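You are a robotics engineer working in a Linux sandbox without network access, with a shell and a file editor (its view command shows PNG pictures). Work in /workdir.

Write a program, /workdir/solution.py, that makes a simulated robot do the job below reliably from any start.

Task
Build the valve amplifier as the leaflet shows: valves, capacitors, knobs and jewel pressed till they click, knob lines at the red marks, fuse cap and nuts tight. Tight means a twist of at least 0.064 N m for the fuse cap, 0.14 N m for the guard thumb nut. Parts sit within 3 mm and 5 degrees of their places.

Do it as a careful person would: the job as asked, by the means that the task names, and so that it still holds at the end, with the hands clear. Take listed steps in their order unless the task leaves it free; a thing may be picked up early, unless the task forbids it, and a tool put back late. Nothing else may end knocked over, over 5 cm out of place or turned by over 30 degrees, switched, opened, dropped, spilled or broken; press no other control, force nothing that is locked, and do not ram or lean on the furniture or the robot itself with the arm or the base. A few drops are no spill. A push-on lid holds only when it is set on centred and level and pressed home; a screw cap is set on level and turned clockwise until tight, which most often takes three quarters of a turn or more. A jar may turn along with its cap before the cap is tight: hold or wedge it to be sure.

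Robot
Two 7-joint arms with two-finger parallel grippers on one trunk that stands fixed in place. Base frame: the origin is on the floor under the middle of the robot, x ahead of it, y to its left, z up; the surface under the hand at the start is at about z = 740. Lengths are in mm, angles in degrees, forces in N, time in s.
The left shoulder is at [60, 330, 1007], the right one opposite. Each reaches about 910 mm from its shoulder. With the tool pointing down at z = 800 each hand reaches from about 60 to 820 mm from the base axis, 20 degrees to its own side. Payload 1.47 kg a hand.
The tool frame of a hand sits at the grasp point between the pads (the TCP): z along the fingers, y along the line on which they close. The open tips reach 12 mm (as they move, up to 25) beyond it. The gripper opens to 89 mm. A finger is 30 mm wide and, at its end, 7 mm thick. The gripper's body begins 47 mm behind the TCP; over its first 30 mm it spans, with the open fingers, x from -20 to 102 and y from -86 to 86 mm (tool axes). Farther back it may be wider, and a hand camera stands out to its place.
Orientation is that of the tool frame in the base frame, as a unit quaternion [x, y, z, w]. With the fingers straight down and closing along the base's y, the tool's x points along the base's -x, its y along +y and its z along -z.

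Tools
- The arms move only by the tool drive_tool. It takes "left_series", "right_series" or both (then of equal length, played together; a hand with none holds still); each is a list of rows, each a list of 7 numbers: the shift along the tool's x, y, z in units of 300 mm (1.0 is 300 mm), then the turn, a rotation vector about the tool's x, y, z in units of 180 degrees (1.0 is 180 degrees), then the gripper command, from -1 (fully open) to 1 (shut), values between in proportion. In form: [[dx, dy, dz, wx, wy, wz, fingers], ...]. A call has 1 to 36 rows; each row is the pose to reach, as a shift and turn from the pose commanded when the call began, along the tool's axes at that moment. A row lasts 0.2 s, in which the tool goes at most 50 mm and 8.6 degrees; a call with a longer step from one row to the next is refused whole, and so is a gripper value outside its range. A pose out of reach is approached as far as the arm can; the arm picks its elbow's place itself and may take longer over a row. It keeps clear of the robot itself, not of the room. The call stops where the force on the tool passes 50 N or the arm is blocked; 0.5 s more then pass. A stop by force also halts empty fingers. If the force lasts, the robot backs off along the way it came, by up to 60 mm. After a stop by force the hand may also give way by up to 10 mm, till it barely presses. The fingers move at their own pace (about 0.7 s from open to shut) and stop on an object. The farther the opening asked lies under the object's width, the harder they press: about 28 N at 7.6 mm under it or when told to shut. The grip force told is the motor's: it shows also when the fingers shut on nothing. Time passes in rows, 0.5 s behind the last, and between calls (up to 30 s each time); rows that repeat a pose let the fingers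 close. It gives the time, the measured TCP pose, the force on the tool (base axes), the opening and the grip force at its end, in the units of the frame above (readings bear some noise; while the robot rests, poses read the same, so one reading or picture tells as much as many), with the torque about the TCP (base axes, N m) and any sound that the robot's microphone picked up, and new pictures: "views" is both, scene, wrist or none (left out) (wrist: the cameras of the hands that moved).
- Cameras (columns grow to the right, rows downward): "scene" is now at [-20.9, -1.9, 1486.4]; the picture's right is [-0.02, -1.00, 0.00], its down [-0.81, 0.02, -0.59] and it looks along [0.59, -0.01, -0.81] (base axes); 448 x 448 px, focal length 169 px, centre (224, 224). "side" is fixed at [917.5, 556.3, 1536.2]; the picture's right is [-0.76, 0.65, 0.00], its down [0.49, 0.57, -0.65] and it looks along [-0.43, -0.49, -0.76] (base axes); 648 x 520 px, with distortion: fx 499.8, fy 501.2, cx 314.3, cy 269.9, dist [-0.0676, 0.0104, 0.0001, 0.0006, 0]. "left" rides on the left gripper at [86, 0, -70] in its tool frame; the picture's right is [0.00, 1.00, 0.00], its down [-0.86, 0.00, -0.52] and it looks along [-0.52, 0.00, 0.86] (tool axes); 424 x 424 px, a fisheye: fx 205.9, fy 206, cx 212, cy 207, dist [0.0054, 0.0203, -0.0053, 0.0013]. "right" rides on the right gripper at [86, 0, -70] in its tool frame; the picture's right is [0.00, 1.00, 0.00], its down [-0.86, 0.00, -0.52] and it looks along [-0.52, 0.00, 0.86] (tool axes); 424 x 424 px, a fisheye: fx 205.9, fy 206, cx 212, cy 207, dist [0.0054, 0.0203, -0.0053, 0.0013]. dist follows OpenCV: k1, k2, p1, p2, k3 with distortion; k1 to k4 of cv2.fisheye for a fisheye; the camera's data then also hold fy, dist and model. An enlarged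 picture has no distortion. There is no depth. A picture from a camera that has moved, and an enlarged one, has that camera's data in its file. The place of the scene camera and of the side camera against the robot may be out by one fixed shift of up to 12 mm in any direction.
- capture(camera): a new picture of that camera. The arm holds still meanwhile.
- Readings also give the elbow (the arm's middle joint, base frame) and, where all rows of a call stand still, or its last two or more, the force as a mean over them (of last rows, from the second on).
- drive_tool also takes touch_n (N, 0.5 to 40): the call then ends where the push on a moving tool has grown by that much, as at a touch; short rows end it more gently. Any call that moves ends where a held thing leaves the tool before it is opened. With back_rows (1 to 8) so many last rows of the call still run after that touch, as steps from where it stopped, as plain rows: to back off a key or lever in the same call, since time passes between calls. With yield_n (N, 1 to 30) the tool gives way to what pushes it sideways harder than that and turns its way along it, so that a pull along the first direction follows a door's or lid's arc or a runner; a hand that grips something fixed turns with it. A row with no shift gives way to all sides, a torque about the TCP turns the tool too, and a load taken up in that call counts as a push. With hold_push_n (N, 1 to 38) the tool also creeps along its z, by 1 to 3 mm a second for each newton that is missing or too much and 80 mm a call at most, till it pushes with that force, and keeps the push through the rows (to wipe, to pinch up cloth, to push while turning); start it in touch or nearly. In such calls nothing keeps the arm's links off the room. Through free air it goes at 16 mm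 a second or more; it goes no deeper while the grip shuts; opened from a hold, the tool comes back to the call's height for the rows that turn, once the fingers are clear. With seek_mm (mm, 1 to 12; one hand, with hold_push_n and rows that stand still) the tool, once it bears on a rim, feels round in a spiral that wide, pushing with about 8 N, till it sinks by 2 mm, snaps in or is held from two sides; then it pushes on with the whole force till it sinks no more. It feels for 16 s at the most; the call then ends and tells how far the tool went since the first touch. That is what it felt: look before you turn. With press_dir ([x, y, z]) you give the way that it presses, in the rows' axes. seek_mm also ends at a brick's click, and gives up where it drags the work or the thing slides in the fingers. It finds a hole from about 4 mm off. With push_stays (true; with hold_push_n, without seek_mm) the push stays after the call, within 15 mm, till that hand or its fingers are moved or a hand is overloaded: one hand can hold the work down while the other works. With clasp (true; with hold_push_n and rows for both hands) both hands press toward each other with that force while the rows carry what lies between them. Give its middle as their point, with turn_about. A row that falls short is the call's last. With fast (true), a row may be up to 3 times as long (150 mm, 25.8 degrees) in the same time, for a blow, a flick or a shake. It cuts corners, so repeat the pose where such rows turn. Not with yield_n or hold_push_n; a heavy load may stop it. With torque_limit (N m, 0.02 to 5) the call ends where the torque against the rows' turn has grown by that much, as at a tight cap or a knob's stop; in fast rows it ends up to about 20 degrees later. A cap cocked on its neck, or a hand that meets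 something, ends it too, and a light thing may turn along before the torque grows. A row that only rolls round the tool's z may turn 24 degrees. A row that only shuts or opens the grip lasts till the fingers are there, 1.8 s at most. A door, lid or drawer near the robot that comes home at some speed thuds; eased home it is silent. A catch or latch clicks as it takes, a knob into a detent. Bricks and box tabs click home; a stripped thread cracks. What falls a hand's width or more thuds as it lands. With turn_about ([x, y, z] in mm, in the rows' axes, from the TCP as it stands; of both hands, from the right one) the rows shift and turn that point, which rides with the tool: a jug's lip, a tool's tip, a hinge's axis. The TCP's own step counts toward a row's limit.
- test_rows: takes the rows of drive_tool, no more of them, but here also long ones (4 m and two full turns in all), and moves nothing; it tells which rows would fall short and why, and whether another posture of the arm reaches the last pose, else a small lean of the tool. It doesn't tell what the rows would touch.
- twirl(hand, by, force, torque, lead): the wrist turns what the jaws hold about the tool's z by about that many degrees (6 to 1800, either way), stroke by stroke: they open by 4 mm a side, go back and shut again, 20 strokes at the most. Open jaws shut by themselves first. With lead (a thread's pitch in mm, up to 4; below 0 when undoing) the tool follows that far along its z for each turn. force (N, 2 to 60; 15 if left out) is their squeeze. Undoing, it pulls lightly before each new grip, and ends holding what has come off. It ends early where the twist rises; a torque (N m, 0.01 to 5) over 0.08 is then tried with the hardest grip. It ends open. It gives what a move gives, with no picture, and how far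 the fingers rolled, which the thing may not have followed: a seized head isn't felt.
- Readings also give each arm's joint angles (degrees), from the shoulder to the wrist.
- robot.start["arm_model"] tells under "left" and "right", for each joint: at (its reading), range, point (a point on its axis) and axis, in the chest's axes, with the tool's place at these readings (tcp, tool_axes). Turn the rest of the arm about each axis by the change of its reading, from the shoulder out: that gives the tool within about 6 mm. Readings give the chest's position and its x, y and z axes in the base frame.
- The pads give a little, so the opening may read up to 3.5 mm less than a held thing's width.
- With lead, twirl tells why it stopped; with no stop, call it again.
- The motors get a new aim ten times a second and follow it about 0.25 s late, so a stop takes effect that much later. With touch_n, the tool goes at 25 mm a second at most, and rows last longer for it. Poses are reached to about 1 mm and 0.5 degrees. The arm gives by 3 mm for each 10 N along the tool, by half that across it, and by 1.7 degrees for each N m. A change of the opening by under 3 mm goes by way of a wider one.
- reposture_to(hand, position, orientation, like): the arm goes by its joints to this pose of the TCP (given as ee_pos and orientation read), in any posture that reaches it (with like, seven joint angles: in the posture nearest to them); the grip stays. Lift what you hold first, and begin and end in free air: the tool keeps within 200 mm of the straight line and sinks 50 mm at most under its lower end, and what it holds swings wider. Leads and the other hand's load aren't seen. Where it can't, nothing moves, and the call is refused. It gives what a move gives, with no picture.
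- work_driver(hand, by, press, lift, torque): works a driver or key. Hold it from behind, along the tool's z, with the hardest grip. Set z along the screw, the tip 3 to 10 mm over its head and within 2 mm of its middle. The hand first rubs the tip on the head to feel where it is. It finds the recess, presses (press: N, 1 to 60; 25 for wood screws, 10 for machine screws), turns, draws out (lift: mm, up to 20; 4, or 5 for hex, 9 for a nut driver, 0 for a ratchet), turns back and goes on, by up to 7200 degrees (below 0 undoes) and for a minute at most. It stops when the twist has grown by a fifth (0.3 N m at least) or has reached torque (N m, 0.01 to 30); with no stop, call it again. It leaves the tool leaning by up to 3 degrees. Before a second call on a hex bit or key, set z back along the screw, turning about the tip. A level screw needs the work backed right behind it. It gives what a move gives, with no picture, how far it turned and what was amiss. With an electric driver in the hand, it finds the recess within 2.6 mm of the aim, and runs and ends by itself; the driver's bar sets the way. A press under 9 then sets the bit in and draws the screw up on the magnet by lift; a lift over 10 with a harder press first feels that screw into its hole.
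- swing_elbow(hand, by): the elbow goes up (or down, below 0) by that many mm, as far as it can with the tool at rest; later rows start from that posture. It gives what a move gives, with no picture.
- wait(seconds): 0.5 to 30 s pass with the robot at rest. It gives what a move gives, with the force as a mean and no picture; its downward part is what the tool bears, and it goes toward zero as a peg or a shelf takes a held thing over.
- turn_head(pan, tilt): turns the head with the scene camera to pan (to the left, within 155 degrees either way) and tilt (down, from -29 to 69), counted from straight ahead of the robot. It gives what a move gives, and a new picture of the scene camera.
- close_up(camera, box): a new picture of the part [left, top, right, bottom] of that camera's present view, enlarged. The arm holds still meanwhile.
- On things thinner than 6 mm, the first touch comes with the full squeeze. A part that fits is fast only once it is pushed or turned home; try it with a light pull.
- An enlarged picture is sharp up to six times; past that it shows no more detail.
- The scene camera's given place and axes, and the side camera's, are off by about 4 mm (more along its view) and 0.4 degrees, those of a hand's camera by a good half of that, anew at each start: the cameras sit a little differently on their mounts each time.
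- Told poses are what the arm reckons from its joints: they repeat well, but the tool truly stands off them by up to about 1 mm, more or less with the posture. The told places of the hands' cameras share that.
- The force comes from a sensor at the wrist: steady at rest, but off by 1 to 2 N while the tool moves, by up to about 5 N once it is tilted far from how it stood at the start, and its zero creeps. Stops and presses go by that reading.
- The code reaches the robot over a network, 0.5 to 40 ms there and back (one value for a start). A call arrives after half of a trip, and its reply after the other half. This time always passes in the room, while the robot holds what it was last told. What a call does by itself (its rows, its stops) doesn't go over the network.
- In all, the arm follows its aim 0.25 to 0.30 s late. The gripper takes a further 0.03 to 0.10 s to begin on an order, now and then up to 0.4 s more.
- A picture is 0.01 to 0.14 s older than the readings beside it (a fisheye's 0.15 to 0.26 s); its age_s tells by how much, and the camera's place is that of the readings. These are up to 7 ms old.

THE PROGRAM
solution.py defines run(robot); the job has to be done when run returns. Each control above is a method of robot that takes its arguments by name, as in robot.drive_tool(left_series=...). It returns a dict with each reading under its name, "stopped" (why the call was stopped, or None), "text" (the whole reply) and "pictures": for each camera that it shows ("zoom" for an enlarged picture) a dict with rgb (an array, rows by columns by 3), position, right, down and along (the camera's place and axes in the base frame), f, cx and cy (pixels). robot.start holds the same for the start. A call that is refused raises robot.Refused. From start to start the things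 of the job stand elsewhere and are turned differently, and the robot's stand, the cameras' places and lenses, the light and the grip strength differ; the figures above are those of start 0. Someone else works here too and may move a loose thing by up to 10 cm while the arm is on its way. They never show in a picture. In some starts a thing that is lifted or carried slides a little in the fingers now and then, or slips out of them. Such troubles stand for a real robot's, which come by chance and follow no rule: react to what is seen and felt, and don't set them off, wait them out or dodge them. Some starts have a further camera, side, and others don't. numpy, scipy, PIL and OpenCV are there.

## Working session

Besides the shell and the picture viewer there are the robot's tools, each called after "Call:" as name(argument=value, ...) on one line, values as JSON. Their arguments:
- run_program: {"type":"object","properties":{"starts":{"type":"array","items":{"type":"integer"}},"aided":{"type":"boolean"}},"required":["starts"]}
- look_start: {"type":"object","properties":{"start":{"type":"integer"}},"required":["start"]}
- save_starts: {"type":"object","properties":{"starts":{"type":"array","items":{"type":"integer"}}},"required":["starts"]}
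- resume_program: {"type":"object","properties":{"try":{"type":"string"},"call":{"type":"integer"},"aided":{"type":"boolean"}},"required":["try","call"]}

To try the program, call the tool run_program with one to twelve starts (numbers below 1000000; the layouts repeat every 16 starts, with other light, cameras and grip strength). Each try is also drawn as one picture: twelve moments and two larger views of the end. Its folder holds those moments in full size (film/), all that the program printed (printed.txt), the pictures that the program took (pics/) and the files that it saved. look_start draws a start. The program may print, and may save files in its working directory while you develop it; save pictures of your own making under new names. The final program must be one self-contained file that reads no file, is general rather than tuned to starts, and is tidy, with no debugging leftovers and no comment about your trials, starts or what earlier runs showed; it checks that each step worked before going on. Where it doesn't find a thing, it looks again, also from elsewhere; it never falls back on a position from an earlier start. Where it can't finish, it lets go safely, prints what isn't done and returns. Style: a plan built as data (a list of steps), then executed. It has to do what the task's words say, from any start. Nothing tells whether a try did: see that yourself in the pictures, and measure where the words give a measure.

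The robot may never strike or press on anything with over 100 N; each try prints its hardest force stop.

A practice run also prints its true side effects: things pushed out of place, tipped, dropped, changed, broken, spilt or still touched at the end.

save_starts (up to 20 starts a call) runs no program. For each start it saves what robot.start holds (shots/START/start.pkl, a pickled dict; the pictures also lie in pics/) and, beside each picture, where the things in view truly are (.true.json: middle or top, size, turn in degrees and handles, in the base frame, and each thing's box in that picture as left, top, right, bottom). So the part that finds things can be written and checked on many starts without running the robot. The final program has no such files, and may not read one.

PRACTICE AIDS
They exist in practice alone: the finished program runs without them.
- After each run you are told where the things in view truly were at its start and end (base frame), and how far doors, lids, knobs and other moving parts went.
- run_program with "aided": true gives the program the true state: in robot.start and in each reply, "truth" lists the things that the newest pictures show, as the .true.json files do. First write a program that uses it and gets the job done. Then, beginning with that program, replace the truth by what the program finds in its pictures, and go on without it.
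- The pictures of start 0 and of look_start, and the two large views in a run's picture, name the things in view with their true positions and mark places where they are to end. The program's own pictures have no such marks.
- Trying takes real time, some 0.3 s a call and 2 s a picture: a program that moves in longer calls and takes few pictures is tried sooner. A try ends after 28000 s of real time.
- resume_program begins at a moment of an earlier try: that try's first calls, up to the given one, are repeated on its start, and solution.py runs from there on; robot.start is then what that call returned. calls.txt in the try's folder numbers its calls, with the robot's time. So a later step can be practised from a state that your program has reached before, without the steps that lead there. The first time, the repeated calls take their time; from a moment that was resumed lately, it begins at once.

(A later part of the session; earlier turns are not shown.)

```bash
cd /workdir && ls && wc -l src/*.py && cat build.py && ls v dev
```

```text
__pycache__
build.py
dev
dv.sh
lg.sh
mk.sh
mont.py
pics
runs
shots
solution.py
src
start0
tools_dump.py
v
  106 src/a_geometry.py
  205 src/b_hand.py
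   64 src/c_view.py
  201 src/d_shapes.py
  134 src/e_things.py
  125 src/f_search.py
  237 src/g_bench.py
  244 src/h_grasp.py
  467 src/i_work.py
   17 src/j_main.py
 1800 total
"""final build: strips the log lines"""
import glob,re,py_compile
L=[]
for f in sorted(glob.glob('/workdir/src/[a-j]_*.py')): L+=open(f).read().rstrip('\n').split('\n')+['','']
out=[l for l in L if not re.match(r'\s*log(_\w+)?\(',l) and not l.endswith('# dev')]
open('/workdir/solution.py','w').write('\n'.join(out).rstrip('\n')+'\n');py_compile.compile('/workdir/solution.py',doraise=True)
print(len(out),'lines; longest',max(map(len,out)))
dev:
auto.py
ba.py
ba_views.pkl
debug.py
e1.py
e10.py
e11.py
e2.py
e3.py
e4.py
e5.py
e6.py
e7.py
e8.py
e9.py
lib0.py
load.py
m_drop.py
m_flip.py
m_rock.py
m_slip.py
m_twirl.py
main.py
meas.py
meas2.py
meas3.py
off.py
pics.py
show.py
t1.py
t10.py
t11.py
t12.py
t13.py
t14.py
t15.py
t16.py
t17.py
t18.py
t19.py
t2.py
t20.py
t21.py
t22.py
t23.py
t24.py
t25.py
t26.py
t27.py
t28.py
t29.py
t3.py
t30.py
t31.py
t32.py
t4.py
t5.py
t6.py
t7.py
t8.py
t9.py

v:
a.png
a.txt
b.png
b.txt
bench16.pkl
bench17.pkl
bench18.pkl
bench19.pkl
bench20.pkl
bench21.pkl
bench22.pkl
bench23.pkl
bench24.pkl
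bench25.pkl
bench26.pkl
bench27.pkl
bench28.pkl
bench29.pkl
bench30.pkl
bench31.pkl
c.png
final_026.py
final_028.py
m.png
m1.txt
m2.txt
o1
o1.txt
o2
o2.txt
p1.txt
p2.txt
parts_030.pkl
parts_031.pkl
parts_032.pkl
prof
show.png
src_020
src_021
src_026
src_028
src_ctx9a
t2a.txt
t2b.txt
```

```bash
cd /workdir && cat src/a_geometry.py src/b_hand.py
```

```text
"""Builds the valve amplifier of the leaflet, part by part.

Lengths are in mm, angles in degrees, forces in N. Poses are 4 x 4 matrices in the base frame.
A part's own frame has its origin in the middle of its foot and z along its axis.
"""
import copy
import re
from contextlib import suppress
from dataclasses import dataclass
from functools import cache, cached_property
from itertools import cycle, product

import cv2
import numpy as np
from scipy.linalg import block_diag
from scipy.spatial.transform import Rotation

TABLE = 740.0
UP = np.array([0.0, 0.0, 1.0])


class Trouble(Exception):
    """A step did not work, and may be tried anew."""


class Defeat(Exception):
    """The job cannot be finished."""


# ---------------------------------------------------------------- geometry

def wrap(angle):
    return (angle + 180.0) % 360.0 - 180.0


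def unit(v):
    v = np.asarray(v, float)
    return v / np.maximum(np.linalg.norm(v, axis=-1, keepdims=True), 1e-9)


def span(a, b):
    """The distance between points as seen from above."""
    return np.linalg.norm(np.subtract(a, b)[..., :2], axis=-1)


def bearing(v):
    return np.degrees(np.arctan2(v[1], v[0]))


def heading(angle):
    a = np.radians(angle)
    return np.stack([np.cos(a), np.sin(a), np.zeros_like(a, float)], -1)


def shift(x=0.0, y=0.0, z=0.0):
    pose = np.eye(4)
    pose[:3, 3] = x, y, z
    return pose


def turn(x=0.0, y=0.0, z=0.0):
    """The turn by this rotation vector."""
    pose = np.eye(4)
    pose[:3, :3] = cv2.Rodrigues(np.radians([x, y, z]))[0]
    return pose


def turn_of(pose):
    return Rotation.from_matrix(pose[:3, :3]).as_rotvec(degrees=True)


def inverse(pose):
    return np.linalg.inv(pose)


def angle_between(a, b):
    return np.linalg.norm(turn_of(inverse(a) @ b))


def apply(pose, points):
    return np.asarray(points, float) @ pose[:3, :3].T + pose[:3, 3]


def standing(x, y, z, yaw=0.0):
    return shift(x, y, z) @ turn(z=yaw)


def yaw_of(pose):
    """The bearing of a pose's x axis, also when it leans about its y axis."""
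    y = pose[:3, 1]
    return bearing(np.cross(y, UP if pose[2, 2] > 0 else -UP))


def tilt_of(pose):
    return np.degrees(np.arccos(np.clip(pose[2, 2], -1, 1)))


def corners(box):
    return np.array(list(product(box[0:2], box[2:4], box[4:6])), float)


def downward(place, yaw, lean=0.0):
    """A tool pose with the camera toward yaw and the fingers leant that way from straight down."""
    return shift(*place) @ turn(z=yaw) @ turn(x=180) @ turn(y=lean)


# ---------------------------------------------------------------- hands

OPEN = 89.0
CLEAR = TABLE + 200
UPPER_ARM, FOREARM = 297.5, 351.0
CAMERA_MOUNT = shift(86, 0, -70) @ turn(y=-31.15) @ turn(z=90)
FISHEYE_F, FISHEYE_CENTRE, FISHEYE_K = 205.9, (212.0, 207.0), (0.0054, 0.0203, -0.0053, 0.0013)


def tip_reach(width):
    """How far the finger tips stand beyond the TCP at this opening."""
    return np.sqrt(55.0 ** 2 - (width / 2 - 9) ** 2) - 29.9


def gripper_boxes(width):
    """Fingers, knuckles, body and camera as boxes (x0, x1, y0, y1, z0, z1) in the tool frame."""
    tip, inner = tip_reach(width), width / 2
    finger = [(16, inner, inner + 7, tip - 10, tip), (16, inner, inner + 14, tip - 46, tip - 10),
              (14, inner, inner + 25, tip - 56, tip - 46), (10, inner, inner + 40, tip - 66, tip - 56),
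              (8, inner, min(inner + 51, 86), tip - 95, tip - 66)]
    boxes = [(-x, x, *sorted((s * y0, s * y1)), z0, z1) for x, y0, y1, z0, z1 in finger for s in (-1, 1)]
    return boxes + [(-23, 23, -52, 52, -80, -47), (-37, 37, -52, 52, -153, -80), (-60, -30, -22, 22, -120, -84),
                    (74, 110, -13, 13, -100, -66), (37, 80, -6, 6, -130, -90), (-45, 45, -45, 45, -200, -153)]


@cache
def gripper_corners(width):
    return np.concatenate([corners(box) for box in gripper_boxes(width)])


def camera_at(eye, yaw, lean):
    """The tool pose that puts the camera here."""
    pose = downward((0, 0, 0), yaw, lean)
    return shift(*(eye - apply(pose, CAMERA_MOUNT[:3, 3]))) @ pose


class Hand:
    """One arm with its gripper and camera. load is the part it holds, and grip that part's pose in the tool frame."""

    def __init__(self, robot, readings, side):
        self.robot, self.readings, self.side = robot, readings, side
        self.sign = 1 if side == 'left' else -1
        self.shoulder = np.array(robot.start['arm_model'][side]['point'][0]) + robot.start['chest position']
        self.camera = CAMERA_MOUNT.copy()
        self.opening = OPEN
        self.load = self.grip = None
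        self.sounds = []

    def read(self, name):
        return np.array(self.readings[f'{self.side}_{name}'], float)

    @property
    def pose(self):
        pose = shift(*self.read('ee_pos'))
        pose[:3, :3] = Rotation.from_quat(self.read('orientation')).as_matrix()
        return pose

    @property
    def width(self):
        return float(self.read('grip_width'))

    @property
    def force(self):
        return self.read('contact_force')

    @property
    def clicked(self):
        """Whether a part has clicked home, and not come off again, since the sounds were cleared."""
        heard = [word for line in self.sounds for word in re.findall('snap|pop', line)]
        return heard[-1:] == ['snap']

    @property
    def dropped(self):
        return bool(self.load) and self.width < 0.5 * self.load.kind.shape.size[1]

    @property
    def held(self):
        """The pose of the load."""
        return self.pose @ self.grip

    def call(self, control, **arguments):
        reply = getattr(self.robot, control)(**arguments)
        self.readings.update(reply)
        self.sounds += [line for line in reply['text'].splitlines() if line.startswith('heard')]
        log_call(self, control, arguments, reply)
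        if self.dropped:
            raise Trouble(f'the {self.load.kind.name} slipped out of the fingers')
        return reply

    def wrist(self, pose):
        """Where the wrist's centre lies at this tool pose."""
        axis = pose[:3, 2]
        flange = pose[:3, 3] - 247 * axis
        out = flange - self.shoulder
        return flange - 76 * unit(out - axis * (out @ axis))

    def spare_reach(self, pose):
        return UPPER_ARM + FOREARM - np.linalg.norm(self.wrist(pose) - self.shoulder)

    def bend(self, pose):
        """About what the last joint but one reads at this tool pose, with the elbow up."""
        out = self.wrist(pose) - self.shoulder
        far = np.linalg.norm(out)
        fold = np.arccos(np.clip((FOREARM ** 2 + far ** 2 - UPPER_ARM ** 2) / (2 * FOREARM * far), -1, 1))
        lean = np.arctan2(pose[:3, 2] @ heading(bearing(out)), -pose[2, 2])
        return 77 + np.degrees(np.arcsin(out[2] / far) - fold - lean)

    def roll(self, pose):
        """About what the last joint reads at this tool pose, counted counterclockwise from above."""
        axis = pose[:3, 2]
        out = pose[:3, 3] - 247 * axis - self.wrist(pose)
        return np.degrees(np.arctan2(-np.cross(out, pose[:3, 0]) @ axis, out @ pose[:3, 0]))

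    def drive(self, steps, **options):
        """Plays poses given in the tool's frame. Tells why it stopped, if it did."""
        fingers = float(1 - 2 * np.clip(self.opening, 0, OPEN) / OPEN)
        rows = [[*(step[:3, 3] / 300).tolist(), *(turn_of(step) / 180).tolist(), fingers] for step in steps]
        return self.call('drive_tool', **{self.side + '_series': rows}, **options)['stopped']

    def move(self, goal, step=40.0, rest=0, **options):
        """Goes along a straight line. Tells why it stopped, if it did."""
        way = inverse(self.pose) @ goal
        count = int(max(np.linalg.norm(way[:3, 3]) / step, np.linalg.norm(turn_of(way)) / 7.5)) + 1
        count = min(count, 36 - rest)
        steps = [shift(*way[:3, 3] * k / count) @ turn(*turn_of(way) * k / count) for k in range(1, count + 1)]
        return self.drive(steps + [way] * rest, **options)

    def go(self, goal, step=40.0, rest=0, **options):
        """Goes along a straight line through free air."""
        if self.move(goal, step, rest, **options) and np.linalg.norm((goal - self.pose)[:3, 3]) > 3:
            raise Trouble(f'the {self.side} hand was stopped on its way')

    def nudge(self, way, step=10.0, rest=0, **options):
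        """Shifts the tool's aim by this much in the base frame, also while the tool bears on something."""
        return self.move(shift(*way) @ self.pose, step, rest, **options)

    def spin(self, angle, step, rest=0, **options):
        """Rolls the tool clockwise round its axis, by less than half a turn. Tells why it stopped, if it did."""
        count = int(abs(angle) / step) + 1
        return self.drive([turn(z=angle * min(k / count, 1)) for k in range(1, count + rest + 1)], **options)

    def set_opening(self, opening):
        self.opening = opening
        self.drive([np.eye(4)] * 2)

    def drawn_in(self, pose):
        """This pose, shifted toward the shoulder till the arm reaches it."""
        inward = heading(bearing(self.shoulder - pose[:3, 3]))
        poses = (shift(*inward * k) @ pose for k in range(0, 400, 3))
        return next((near for near in poses if self.spare_reach(near) > 8), pose)

    def headroom(self, pose):
        """How far this pose is to be lifted for the gripper and its load to pass over all that is on the table."""
        lowest = apply(pose, gripper_corners(20))[:, 2].min()
        if self.load:
            lowest = min(lowest, apply(pose @ self.grip, self.load.kind.shape.surface())[:, 2].min())
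        return max(CLEAR - lowest, 0)

    def above(self, pose):
        return self.drawn_in(shift(z=self.headroom(pose)) @ pose)

    def rise(self):
        """Goes straight up, or as nearly so as the arm's reach allows."""
        pose = self.pose
        if (lift := self.headroom(pose)) > 8:
            heights = np.linspace(0, lift, int(lift / 25) + 2)[1:]
            self.drive([inverse(pose) @ self.drawn_in(shift(z=z) @ pose) for z in heights])

    def reposture(self, goal):
        """Goes to a pose by the joints, with the elbow up. Tells whether the arm found a way there."""
        swing = -self.sign * bearing(self.wrist(goal) - self.shoulder)
        try:
            self.call('reposture_to', hand=self.side, position=goal[:3, 3].tolist(),
                      orientation=Rotation.from_matrix(goal[:3, :3]).as_quat().tolist(),
                      like=np.array([swing, 0, 0, 100, 0, self.bend(goal), self.sign * self.roll(goal)]).tolist())
        except self.robot.Refused:
            log('REFUSED', goal[:3, 3], traceback.format_exc().splitlines()[-1])
            return False
        return True

    def travel(self, goal):
        """Goes to the place above a pose, by way of the height where nothing is in the way."""
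        goal = self.above(goal)
        self.rise()
        way = inverse(self.pose) @ goal
        far = np.linalg.norm(way[:3, 3]) > 120 or np.linalg.norm(turn_of(way)) > 35
        if (far or abs(self.roll(goal) - self.roll(self.pose)) > 90) and not self.reposture(goal):
            for end in self.pose, goal:
                self.reposture(self.above(downward(end[:3, 3], yaw_of(end))))
            self.reposture(goal)
        self.go(goal, rest=1)

    def picture(self, middle, radius):
        """An enlarged picture of the ball of this radius round a point."""
        pose = self.pose
        ray = apply(inverse(pose @ self.camera), middle)
        off_axis = np.arccos(ray[2] / np.linalg.norm(ray))
        bent = off_axis * (1 + sum(k * off_axis ** (2 * n + 2) for n, k in enumerate(FISHEYE_K)))
        half = np.clip(FISHEYE_F * np.arctan(radius / np.linalg.norm(ray)), 35, 150)
        centre = np.clip(FISHEYE_CENTRE + FISHEYE_F * bent * unit(ray[:2]), half, 424 - half)
        reply = self.robot.close_up(camera=self.side, box=[round(v) for v in (*(centre - half), *(centre + half))])
        log_picture(self, reply, pose)
        return View(self, reply['pictures']['zoom'], pose, self.width)
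```

```bash
cd /workdir && cat src/c_view.py src/d_shapes.py src/e_things.py
```

```text
# ---------------------------------------------------------------- pictures

BRIGHT, DARK = (0.33, 0.34, 0.33), (-0.5, -0.35, -0.15)
BLUE, YELLOW, RED = (-0.7, 0.0, 0.7), (0.6, 0.4, -1.0), (1.0, -0.7, -0.3)


def sample(image, pixels):
    if not pixels.size:
        return np.zeros(pixels.shape[:-1] + image.shape[2:])
    flat = pixels.reshape(-1, pixels.shape[-2], 2).astype(np.float32)
    found = cv2.remap(image, flat, None, cv2.INTER_LINEAR, borderMode=cv2.BORDER_REPLICATE)
    return found.reshape(pixels.shape[:-1] + image.shape[2:])


class View:
    """An enlarged picture of a hand's camera. Colours are logarithms, so that shade only adds a constant."""

    def __init__(self, hand, picture, tool, width):
        axes = np.array([picture['right'], picture['down'], picture['along']]).T
        self.hand, self.tool = hand, tool.copy()
        self.tool[:3, :3] = Rotation.from_matrix(axes @ CAMERA_MOUNT[:3, :3].T).as_matrix()
        self.f, self.centre = picture['f'], np.array([picture['cx'], picture['cy']]) - 0.5
        self.colours = cv2.GaussianBlur(np.log(picture['rgb'].astype(np.float32) + 10), (0, 0), 0.8)
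        self.clear = np.pad(np.ones(np.subtract(self.colours.shape[:2], 4), np.float32), 2)
        self.tones = {}
        for box in gripper_boxes(width)[:6]:
            self.hide(apply(self.tool, corners(box)))

    @property
    def camera(self):
        return self.tool @ self.hand.camera

    def copy(self):
        """The same picture, in which things can be hidden without hiding them in this one."""
        twin = copy.copy(self)
        twin.clear = self.clear.copy()
        return twin

    def project(self, points):
        camera = self.camera
        rays = (points - camera[:3, 3]) @ camera[:3, :3]
        return self.centre + self.f * rays[..., :2] / np.maximum(rays[..., 2:], 1.0)

    def hide(self, points):
        """Leaves out the part of the picture that a convex thing covers."""
        pixels = np.clip(self.project(points), -5000, 5000).astype(np.int32)
        cv2.fillConvexPoly(self.clear, cv2.convexHull(pixels), 0.0)

    def shows(self, pixels):
        return sample(self.clear, pixels) > 0.99

    def toned(self, tone):
        if tone not in self.tones:
            self.tones[tone] = self.colours @ np.float32(tone)
        return self.tones[tone]


def slopes(image, blur, shade=0.0):
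    """The direction in which the image falls off, of nearly unit length at clear edges, less this share of shade."""
    smooth = cv2.GaussianBlur(image, (0, 0), blur) - shade * cv2.GaussianBlur(image, (0, 0), 2 * blur)
    fall = -np.dstack([cv2.Sobel(smooth, -1, 1, 0), cv2.Sobel(smooth, -1, 0, 1)]) / 8
    return fall / np.sqrt((fall ** 2).sum(2, keepdims=True) + (0.03 / blur) ** 2)


# ---------------------------------------------------------------- shapes

AROUND = heading(np.arange(0, 360, 12))
ALONG = np.cross(UP, AROUND)


def edge(points, along, outward, sign, shown=UP, hidden=0.0):
    """Rows of: point, direction, outward, a face that must be in sight, one that must not, and a sign.

    The sign is 1 where the shape's tone is stronger inside the edge, -1 where it is weaker, 0 if unknown.
    """
    rows = np.empty((len(points), 6, 3))
    for column, values in enumerate((points, along, outward, shown, hidden, sign)):
        rows[:, column] = values
    return rows


def ring(x, y, z, radius, sign, count=20, arc=(0, 360)):
    outward = heading(np.linspace(*arc, count, endpoint=False))
    return edge((x, y, z) + radius * outward, np.cross(UP, outward), outward, sign)


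def stroke(start, end, outward, sign, count=10, **faces):
    points = np.linspace(start, end, count + 2)[1:-1]
    return edge(points, unit(np.subtract(end, start)), unit(outward), sign, **faces)


def polygon(points, z, sign, count):
    """The sides of a level polygon whose corners run counterclockwise."""
    points = np.array([(*point, z) for point in points], float)
    return np.concatenate([stroke(a, b, np.cross(b - a, UP), sign, count)
                           for a, b in zip(points, np.roll(points, -1, 0))])


def rectangle(x, y, z, half_x, half_y, sign, count):
    return polygon([(x - half_x, y - half_y), (x + half_x, y - half_y), (x + half_x, y + half_y),
                    (x - half_x, y + half_y)], z, sign, count)


def block(size, count):
    """The outline of a box that stands on the origin."""
    half, found = np.array(size) / 2, []
    for shown, hidden in product(np.concatenate([np.eye(3), -np.eye(3)]), repeat=2):
        along = np.cross(shown, hidden)
        if along.any():
            middle = (shown + hidden + UP) * half
            found.append(stroke(middle - along * half, middle + along * half, shown + hidden, 1,
                                int(count * abs(along @ half) / half.max()), shown=shown, hidden=hidden))
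    return np.concatenate(found)


def box_points(size, step=6):
    """Points on the faces of a box that stands on the origin."""
    half = np.array(size) / 2
    points = np.array(list(product(*(np.linspace(-h, h, int(2 * h / step) + 2) for h in half))))
    return points[(abs(points) == half).any(1)] + half * UP


def cylinder_points(radius, height):
    around = radius * heading(np.arange(0, 360, 20))
    return np.concatenate([around + z * UP for z in np.linspace(0, height, int(height / 6) + 2)] + [[height * UP]])


@dataclass(eq=False)
class Flat:
    """A shape with fixed edges."""
    tone: tuple
    size: tuple
    lines: np.ndarray

    def edges(self, eye):
        return self.lines

    def surface(self):
        return box_points(self.size)


@dataclass(eq=False)
class Round:
    """Cylinders (radius, from, to) on top of each other, topped by rings (radius, sign) or a dome of some radius."""
    tone: tuple
    sections: tuple
    rings: tuple = ()
    dome: float = 0.0
    sign: int = 1

    @property
    def size(self):
        return 2 * self.sections[0][0], 2 * self.sections[0][0], self.sections[-1][2] + self.dome

    def surface(self):
        return cylinder_points(self.size[0] / 2, self.size[2])

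    @cached_property
    def lines(self):
        """The edges that stay in their place from wherever they are seen."""
        (foot, low, _), (head, _, top) = self.sections[0], self.sections[-1]
        found = [ring(0, 0, top, radius, sign) for radius, sign in self.rings]
        for radius, z, face in ((foot, low, -UP), (head, top, UP))[:1 if self.dome else 2]:
            for shown, hidden in ((face, AROUND), (AROUND, face)):
                rim = edge(radius * AROUND + z * UP, ALONG, AROUND + face, self.sign, shown, hidden)
                found.append(rim[::3 if radius < 4 else 1])
        return np.concatenate(found)

    def edges(self, eye):
        found, top = [self.lines], self.sections[-1][2]
        for radius, start, end in self.sections:
            grazing = np.degrees(np.arccos(radius / max(np.hypot(*eye[:2]), radius)))
            for outward in heading(bearing(eye) + np.array([-grazing, grazing])) if grazing > 30 else ():
                found.append(stroke(radius * outward + start * UP, radius * outward + end * UP, outward, self.sign,
                                    int((end - start) / 6) + 3, shown=unit(eye - end * UP)))
            if end < top:
                found.append(edge(radius * AROUND + end * UP, ALONG, UP, self.sign, AROUND - 0.3 * unit(eye)))
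        if self.dome:
            sight, sine = unit(eye - top * UP), self.dome / np.linalg.norm(eye - top * UP)
            across = unit(np.cross(sight, UP + 1e-3))
            normals = sine * sight + np.sqrt(1 - sine ** 2) * AROUND @ [across, np.cross(sight, across), sight]
            normals = normals[normals[:, 2] > 0]
            along = unit(np.cross(sight, normals))
            found.append(edge(top * UP + self.dome * normals, along, normals, self.sign, sight))
        return np.concatenate(found)


def edges_seen(shape, pose, view):
    """Points of a shape's edges that face the camera, the way across each as seen from there, and their signs."""
    eye = apply(inverse(pose), view.camera[:3, 3])
    points, along, outward, shown, hidden, signs = shape.edges(eye).transpose(1, 0, 2)
    sight = eye - points
    across = unit(np.cross(sight, along))
    across *= np.sign((across * outward).sum(1, keepdims=True))
    keep = ((shown * sight).sum(1) > 0) & ((hidden * sight).sum(1) <= 0)
    return apply(pose, points[keep]), across[keep] @ pose[:3, :3].T, signs[keep, 0]


def match_edges(shape, pose, view, window):
    """For each edge point in the picture: where it is, the way across, how far off the edge is, and how clear."""
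    points, across, signs = edges_seen(shape, pose, view)
    keep = view.shows(view.project(points))
    points, across, signs = points[keep], across[keep], signs[keep]
    if not len(points):
        return points, across, signs, signs, signs
    pixel = np.linalg.norm(points - view.camera[:3, 3], axis=1) / view.f
    step = np.maximum(window / 12, pixel / 4)
    stops = np.arange(-16, 17)
    profile = sample(view.toned(shape.tone), view.project(points[:, None] + (step[:, None] * stops)[..., None]
                                                          * across[:, None]))
    drop = profile[:, :-4] - profile[:, 4:]
    drop = np.where(signs[:, None] == 0, abs(drop), drop * signs[:, None])
    rows, peak = np.arange(len(drop)), 1 + (drop * (1 - 0.5 * (stops[2:-2] / 14) ** 2))[:, 1:-1].argmax(1)
    before, at, after = (drop[rows, peak + k] for k in (-1, 0, 1))
    fine = np.clip((before - after) / np.minimum(2 * (before - 2 * at + after), -1e-6), -1, 1)
    clear = np.clip(at / np.minimum(4 * step / pixel, 3) / 0.03 - 0.2, 0, 1) * (abs(peak - 14) < 13)
    return points, across, (peak - 14 + fine) * step, clear, pixel


def fit(shape, pose, views, spread, windows, frame=np.eye(4), hands=()):
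    """Moves a pose till the shape's edges lie on those in the pictures.

    spread tells how far it may shift and turn along the frame's axes. The cameras of these hands are corrected too.
    """
    pivot = apply(pose, UP * shape.size[2] / 2)
    jitter = 6 + 6 * len(hands)
    spread = np.array([*spread, *(3, 3, 3, 0.3, 0.3, 0.3) * len(hands), *(0.3,) * 3 * len(views)]) + 1e-4
    axes = block_diag(frame[:3, :3], frame[:3, :3], np.eye(len(spread) - 6))
    stiffness = axes / spread ** 2 @ axes.T
    state, first, mounts = np.zeros(len(spread)), pose, [hand.camera for hand in hands]
    for window in windows:
        rows, offsets, weights = [np.zeros((0, len(state)))], [[]], [[]]
        for n, view in enumerate(views):
            own = slice(jitter + 3 * n, jitter + 3 * n + 3)
            points, across, offset, clear, pixel = match_edges(shape, shift(*state[own]) @ pose, view, window)
            row = np.zeros((len(points), len(state)))
            row[:, :3] = row[:, own] = across
            row[:, 3:6] = np.radians(np.cross(points - pivot - state[:3], across))
            if view.hand in hands:
                camera, k = view.camera, 6 + 6 * hands.index(view.hand)
                row[:, k:k + 3] = -across @ camera[:3, :3]
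                row[:, k + 3:k + 6] = -np.radians(np.cross(points - camera[:3, 3], across)) @ camera[:3, :3]
            rows.append(row)
            offsets.append(offset)
            weights.append(clear / np.maximum(window / 2, pixel) ** 2)
        rows, offsets, weights = map(np.concatenate, (rows, offsets, weights))
        change = np.zeros(len(state))
        for _ in range(5):
            trust = weights / (1 + 6 * weights * (offsets - rows @ change) ** 2)
            change = np.linalg.solve(rows.T @ (rows * trust[:, None]) + stiffness,
                                     rows.T @ (trust * offsets) - stiffness @ state)
        state += change
        pose = shift(*(pivot + state[:3])) @ turn(*state[3:6]) @ shift(*-pivot) @ first
        for k, (hand, mount) in enumerate(zip(hands, mounts), 1):
            hand.camera = mount @ shift(*state[6 * k:6 * k + 3]) @ turn(*state[6 * k + 3:6 * k + 6])
    return pose


def support(shape, pose, views):
    """The share of a shape's edges that the pictures bear out."""
    found = [match_edges(shape, pose, view, 2.0)[2:] for view in views]
    offset, clear, pixel = (np.concatenate(column) for column in zip(*found))
    return float((clear * np.exp(-(offset / (0.6 + 0.5 * pixel)) ** 2)).sum() / (len(clear) + 10))


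# ---------------------------------------------------------------- the amplifier and its parts

DECK = 49.0
TRAY_FLOOR, TRAY_RIM, TRAY_NESTS, PLATE_RAILS = 6.0, 10.0, 14.0, 15.0
SLOT_PITCH = 150 / 7


def chassis_lines():
    lines = [rectangle(0, 60, 93.6, 32.4, 25.4, 0, 10), ring(100, -70, 68.6, 7, -1, 12),
             ring(100, -70, 69, 3.9, -1, 8), ring(-100, -70, 55.4, 3.85, 1, 8)]
    for s in (-1, 1):
        lines += [ring(78 * s, 60, 58.5, 14.1, -1), ring(78 * s, 60, 59.2, 5.7, 0, 10),
                  ring(112 * s, -12, 150.7, 2, 0, 8), ring(35 * s, -70, 62.3, 2.25, 0, 8),
                  polygon([(35 * s - 3.5, -49), (35 * s, -55.5), (35 * s + 3.5, -49)], 50, -1, 4),
                  stroke((129.8 * s, -90, DECK), (129.8 * s, 90, DECK), (s, 0, 0), 1, 30),
                  stroke((-125, 94.9 * s, 48.6), (125, 94.9 * s, 48.6), (0, s, 0), 0, 20)]
        for x, outer, inner in ((22, 17.35, 14.5), (64, 13.85, 11.0)):
            lines += [ring(x * s, -12, 58, outer, 1, 20, (-70, 250)), ring(x * s, -12, 58, inner, -1, 20, (-70, 250))]
    return np.concatenate(lines)


def plate_lines():
    slots = [rectangle(x, 0, 4, 3, 16, 1, 3) for x in SLOT_PITCH * np.arange(-3.5, 4)]
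    return np.concatenate([block((254, 54, 4), 30), ring(-112, 0, 4, 3.8, 1, 12), ring(112, 0, 4, 3.8, 1, 12), *slots])


def stripe(start, end, width, shown):
    """The two long edges of a mark that lies in a part's plane y = 0."""
    return np.concatenate([stroke(np.add(start, side * width / 2), np.add(end, side * width / 2), side, 1, 5,
                                  shown=shown) for side in np.array([(0, 1, 0), (0, -1, 0)])])


def valve_key(radius):
    return Flat(YELLOW, (0, 0, 0), stripe((radius + 0.5, 0, 5), (radius + 4, 0, 5), 2.6, (1, 0, 0.15)))


def bore(radius):
    """The edge of a hole in a part's foot."""
    return Flat(BRIGHT, (0, 0, 0), edge(radius * AROUND + 0.7 * UP, ALONG, AROUND, -1, shown=-UP))


def chassis_points():
    stubs = [(s * x, y, radius, top) for s in (-1, 1) for x, y, radius, top in (
        (78, 60, 14, 59), (22, -12, 17.5, 58), (64, -12, 14, 58), (35, -70, 3, 62.4), (112, -12, 3, 150.7))]
    stubs += [(100, -70, 7, 69), (-100, -70, 4, 55.4)]
    return np.concatenate([box_points((280, 190, DECK + 1), 8), apply(shift(0, 60, DECK), box_points((66, 52, 45))),
                           *(cylinder_points(radius, top - DECK) + (x, y, DECK) for x, y, radius, top in stubs)])


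@dataclass(eq=False)
class Kind:
    """A kind of part. tips is how high above its foot the finger tips take it.

    Its mark lies toward its x axis, foot is what tells its foot from its top, and on_wood what shows on the table.
    """
    name: str
    shape: object
    tips: float
    mark: object = None
    foot: object = None
    on_wood: object = None

    @property
    def round(self):
        return isinstance(self.shape, Round)

    @property
    def tall(self):
        """Whether it falls over easily."""
        return self.shape.size[2] > 1.5 * self.shape.size[0]


CHASSIS = Flat(BRIGHT, (280, 190, DECK), chassis_lines())
CHASSIS_POINTS = chassis_points()
TRAYS = [Flat(BLUE, (x, y, TRAY_RIM), block((x, y, TRAY_RIM), 40)) for x, y in ((280, 240), (230, 230))]

CAPACITOR = Kind('capacitor', Round(BLUE, ((12.4, 9.2, 55),), ((9.1, -1),)), 15,
                 foot=Round(BRIGHT, ((4.5, 0, 8),), sign=0))
COVER = Kind('transformer cover', Flat(RED, (72, 58, 50), block((71.4, 57.4, 49.6), 12)), 22)
LARGE_VALVE = Kind('large valve', Round(DARK, ((14, 0.2, 20), (13.5, 20, 59.5)), dome=14.1), 22, valve_key(14),
                   on_wood=Round(BLUE, ((13.5, 20, 59.5),), dome=14.1))
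SMALL_VALVE = Kind('small valve', Round(DARK, ((10.3, 0.2, 46),), dome=10.6), 21, valve_key(10.5),
                   on_wood=Round(BLUE, ((10, 20, 46),), dome=10.6))
FUSE = Kind('fuse', Round(BRIGHT, ((3, 0, 32),), ((3, 1),), sign=0), 22, on_wood=Round(BLUE, ((3, 0, 32),)))
FUSE_CAP = Kind('fuse cap', Round(DARK, ((10.5, 0.6, 21.9),)), 8, foot=bore(7.8))
JEWEL = Kind('jewel', Round(RED, ((8, 0.6, 13.7),)), 5, foot=bore(4.3))
KNOB = Kind('knob', Round(DARK, ((13, 0.6, 17.8),)), 6,
            Flat(BRIGHT, (0, 0, 0), stripe((2, 0, 18), (12, 0, 18), 1.6, UP)), bore(3.3))
SLEEVE = Kind('sleeve', Round(BRIGHT, ((8, 0.4, 84.9),), ((7.8, 1), (3.6, -1)), sign=0), 50,
              on_wood=Round(BLUE, ((8, 0, 85),)))
PLATE = Kind('guard plate', Flat(DARK, (254, 54, 4), plate_lines()), -3)
NUT = Kind('thumb nut', Round(YELLOW, ((9.9, 5, 14),), ((3.4, -1),)), 5, foot=Round(YELLOW, ((6, 0, 5),), sign=0))
KINDS = [PLATE, COVER, CAPACITOR, KNOB, FUSE_CAP, JEWEL, NUT, SLEEVE, LARGE_VALVE, SMALL_VALVE, FUSE]


@dataclass
class Step:
    """One part to fit. seat is where its foot ends in the chassis' frame, entry how far over that it meets its seat.

    facings are the bearings allowed to its x axis, and push is the most that it is pressed with.
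    A valve is rocked by some degrees, so that its key finds the slot and the slot's walls turn it to the middle.
    A part may have to click, or to be turned till it takes a twist (N m).
    """
    kind: Kind
    seat: tuple
    entry: float
    facings: tuple = tuple(range(0, 360, 15))
    push: float = 4.5
    rock: float = 0.0
    click: bool = False
    twist: float = 0.0


PLAN = [
    Step(CAPACITOR, (-78, 60, 50), 9, push=22, click=True),
    Step(CAPACITOR, (78, 60, 50), 9, push=22, click=True),
    Step(COVER, (0, 60, DECK), 45, (0, 180)),
    Step(SMALL_VALVE, (-64, -12, DECK), 9, (-90,), push=16, rock=6, click=True),
    Step(LARGE_VALVE, (-22, -12, DECK), 9, (-90,), push=16, rock=4.5, click=True),
    Step(LARGE_VALVE, (22, -12, DECK), 9, (-90,), push=16, rock=4.5, click=True),
    Step(SMALL_VALVE, (64, -12, DECK), 9, (-90,), push=16, rock=6, click=True),
    Step(FUSE, (100, -70, DECK), 20),
    Step(FUSE_CAP, (100, -70, 63), 18, twist=0.064),
    Step(JEWEL, (-100, -70, DECK), 6.5, push=22, click=True),
    Step(KNOB, (-35, -70, 52), 10.5, (90,), push=22, click=True),
    Step(KNOB, (35, -70, 52), 10.5, (90,), push=22, click=True),
    Step(SLEEVE, (-112, -12, DECK), 102),
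    Step(SLEEVE, (112, -12, DECK), 102),
    Step(PLATE, (0, -12, 134), 17, (0, 180), push=2),
    Step(NUT, (-112, -12, 138), 13, twist=0.14),
    Step(NUT, (112, -12, 138), 13, twist=0.14),
]
```

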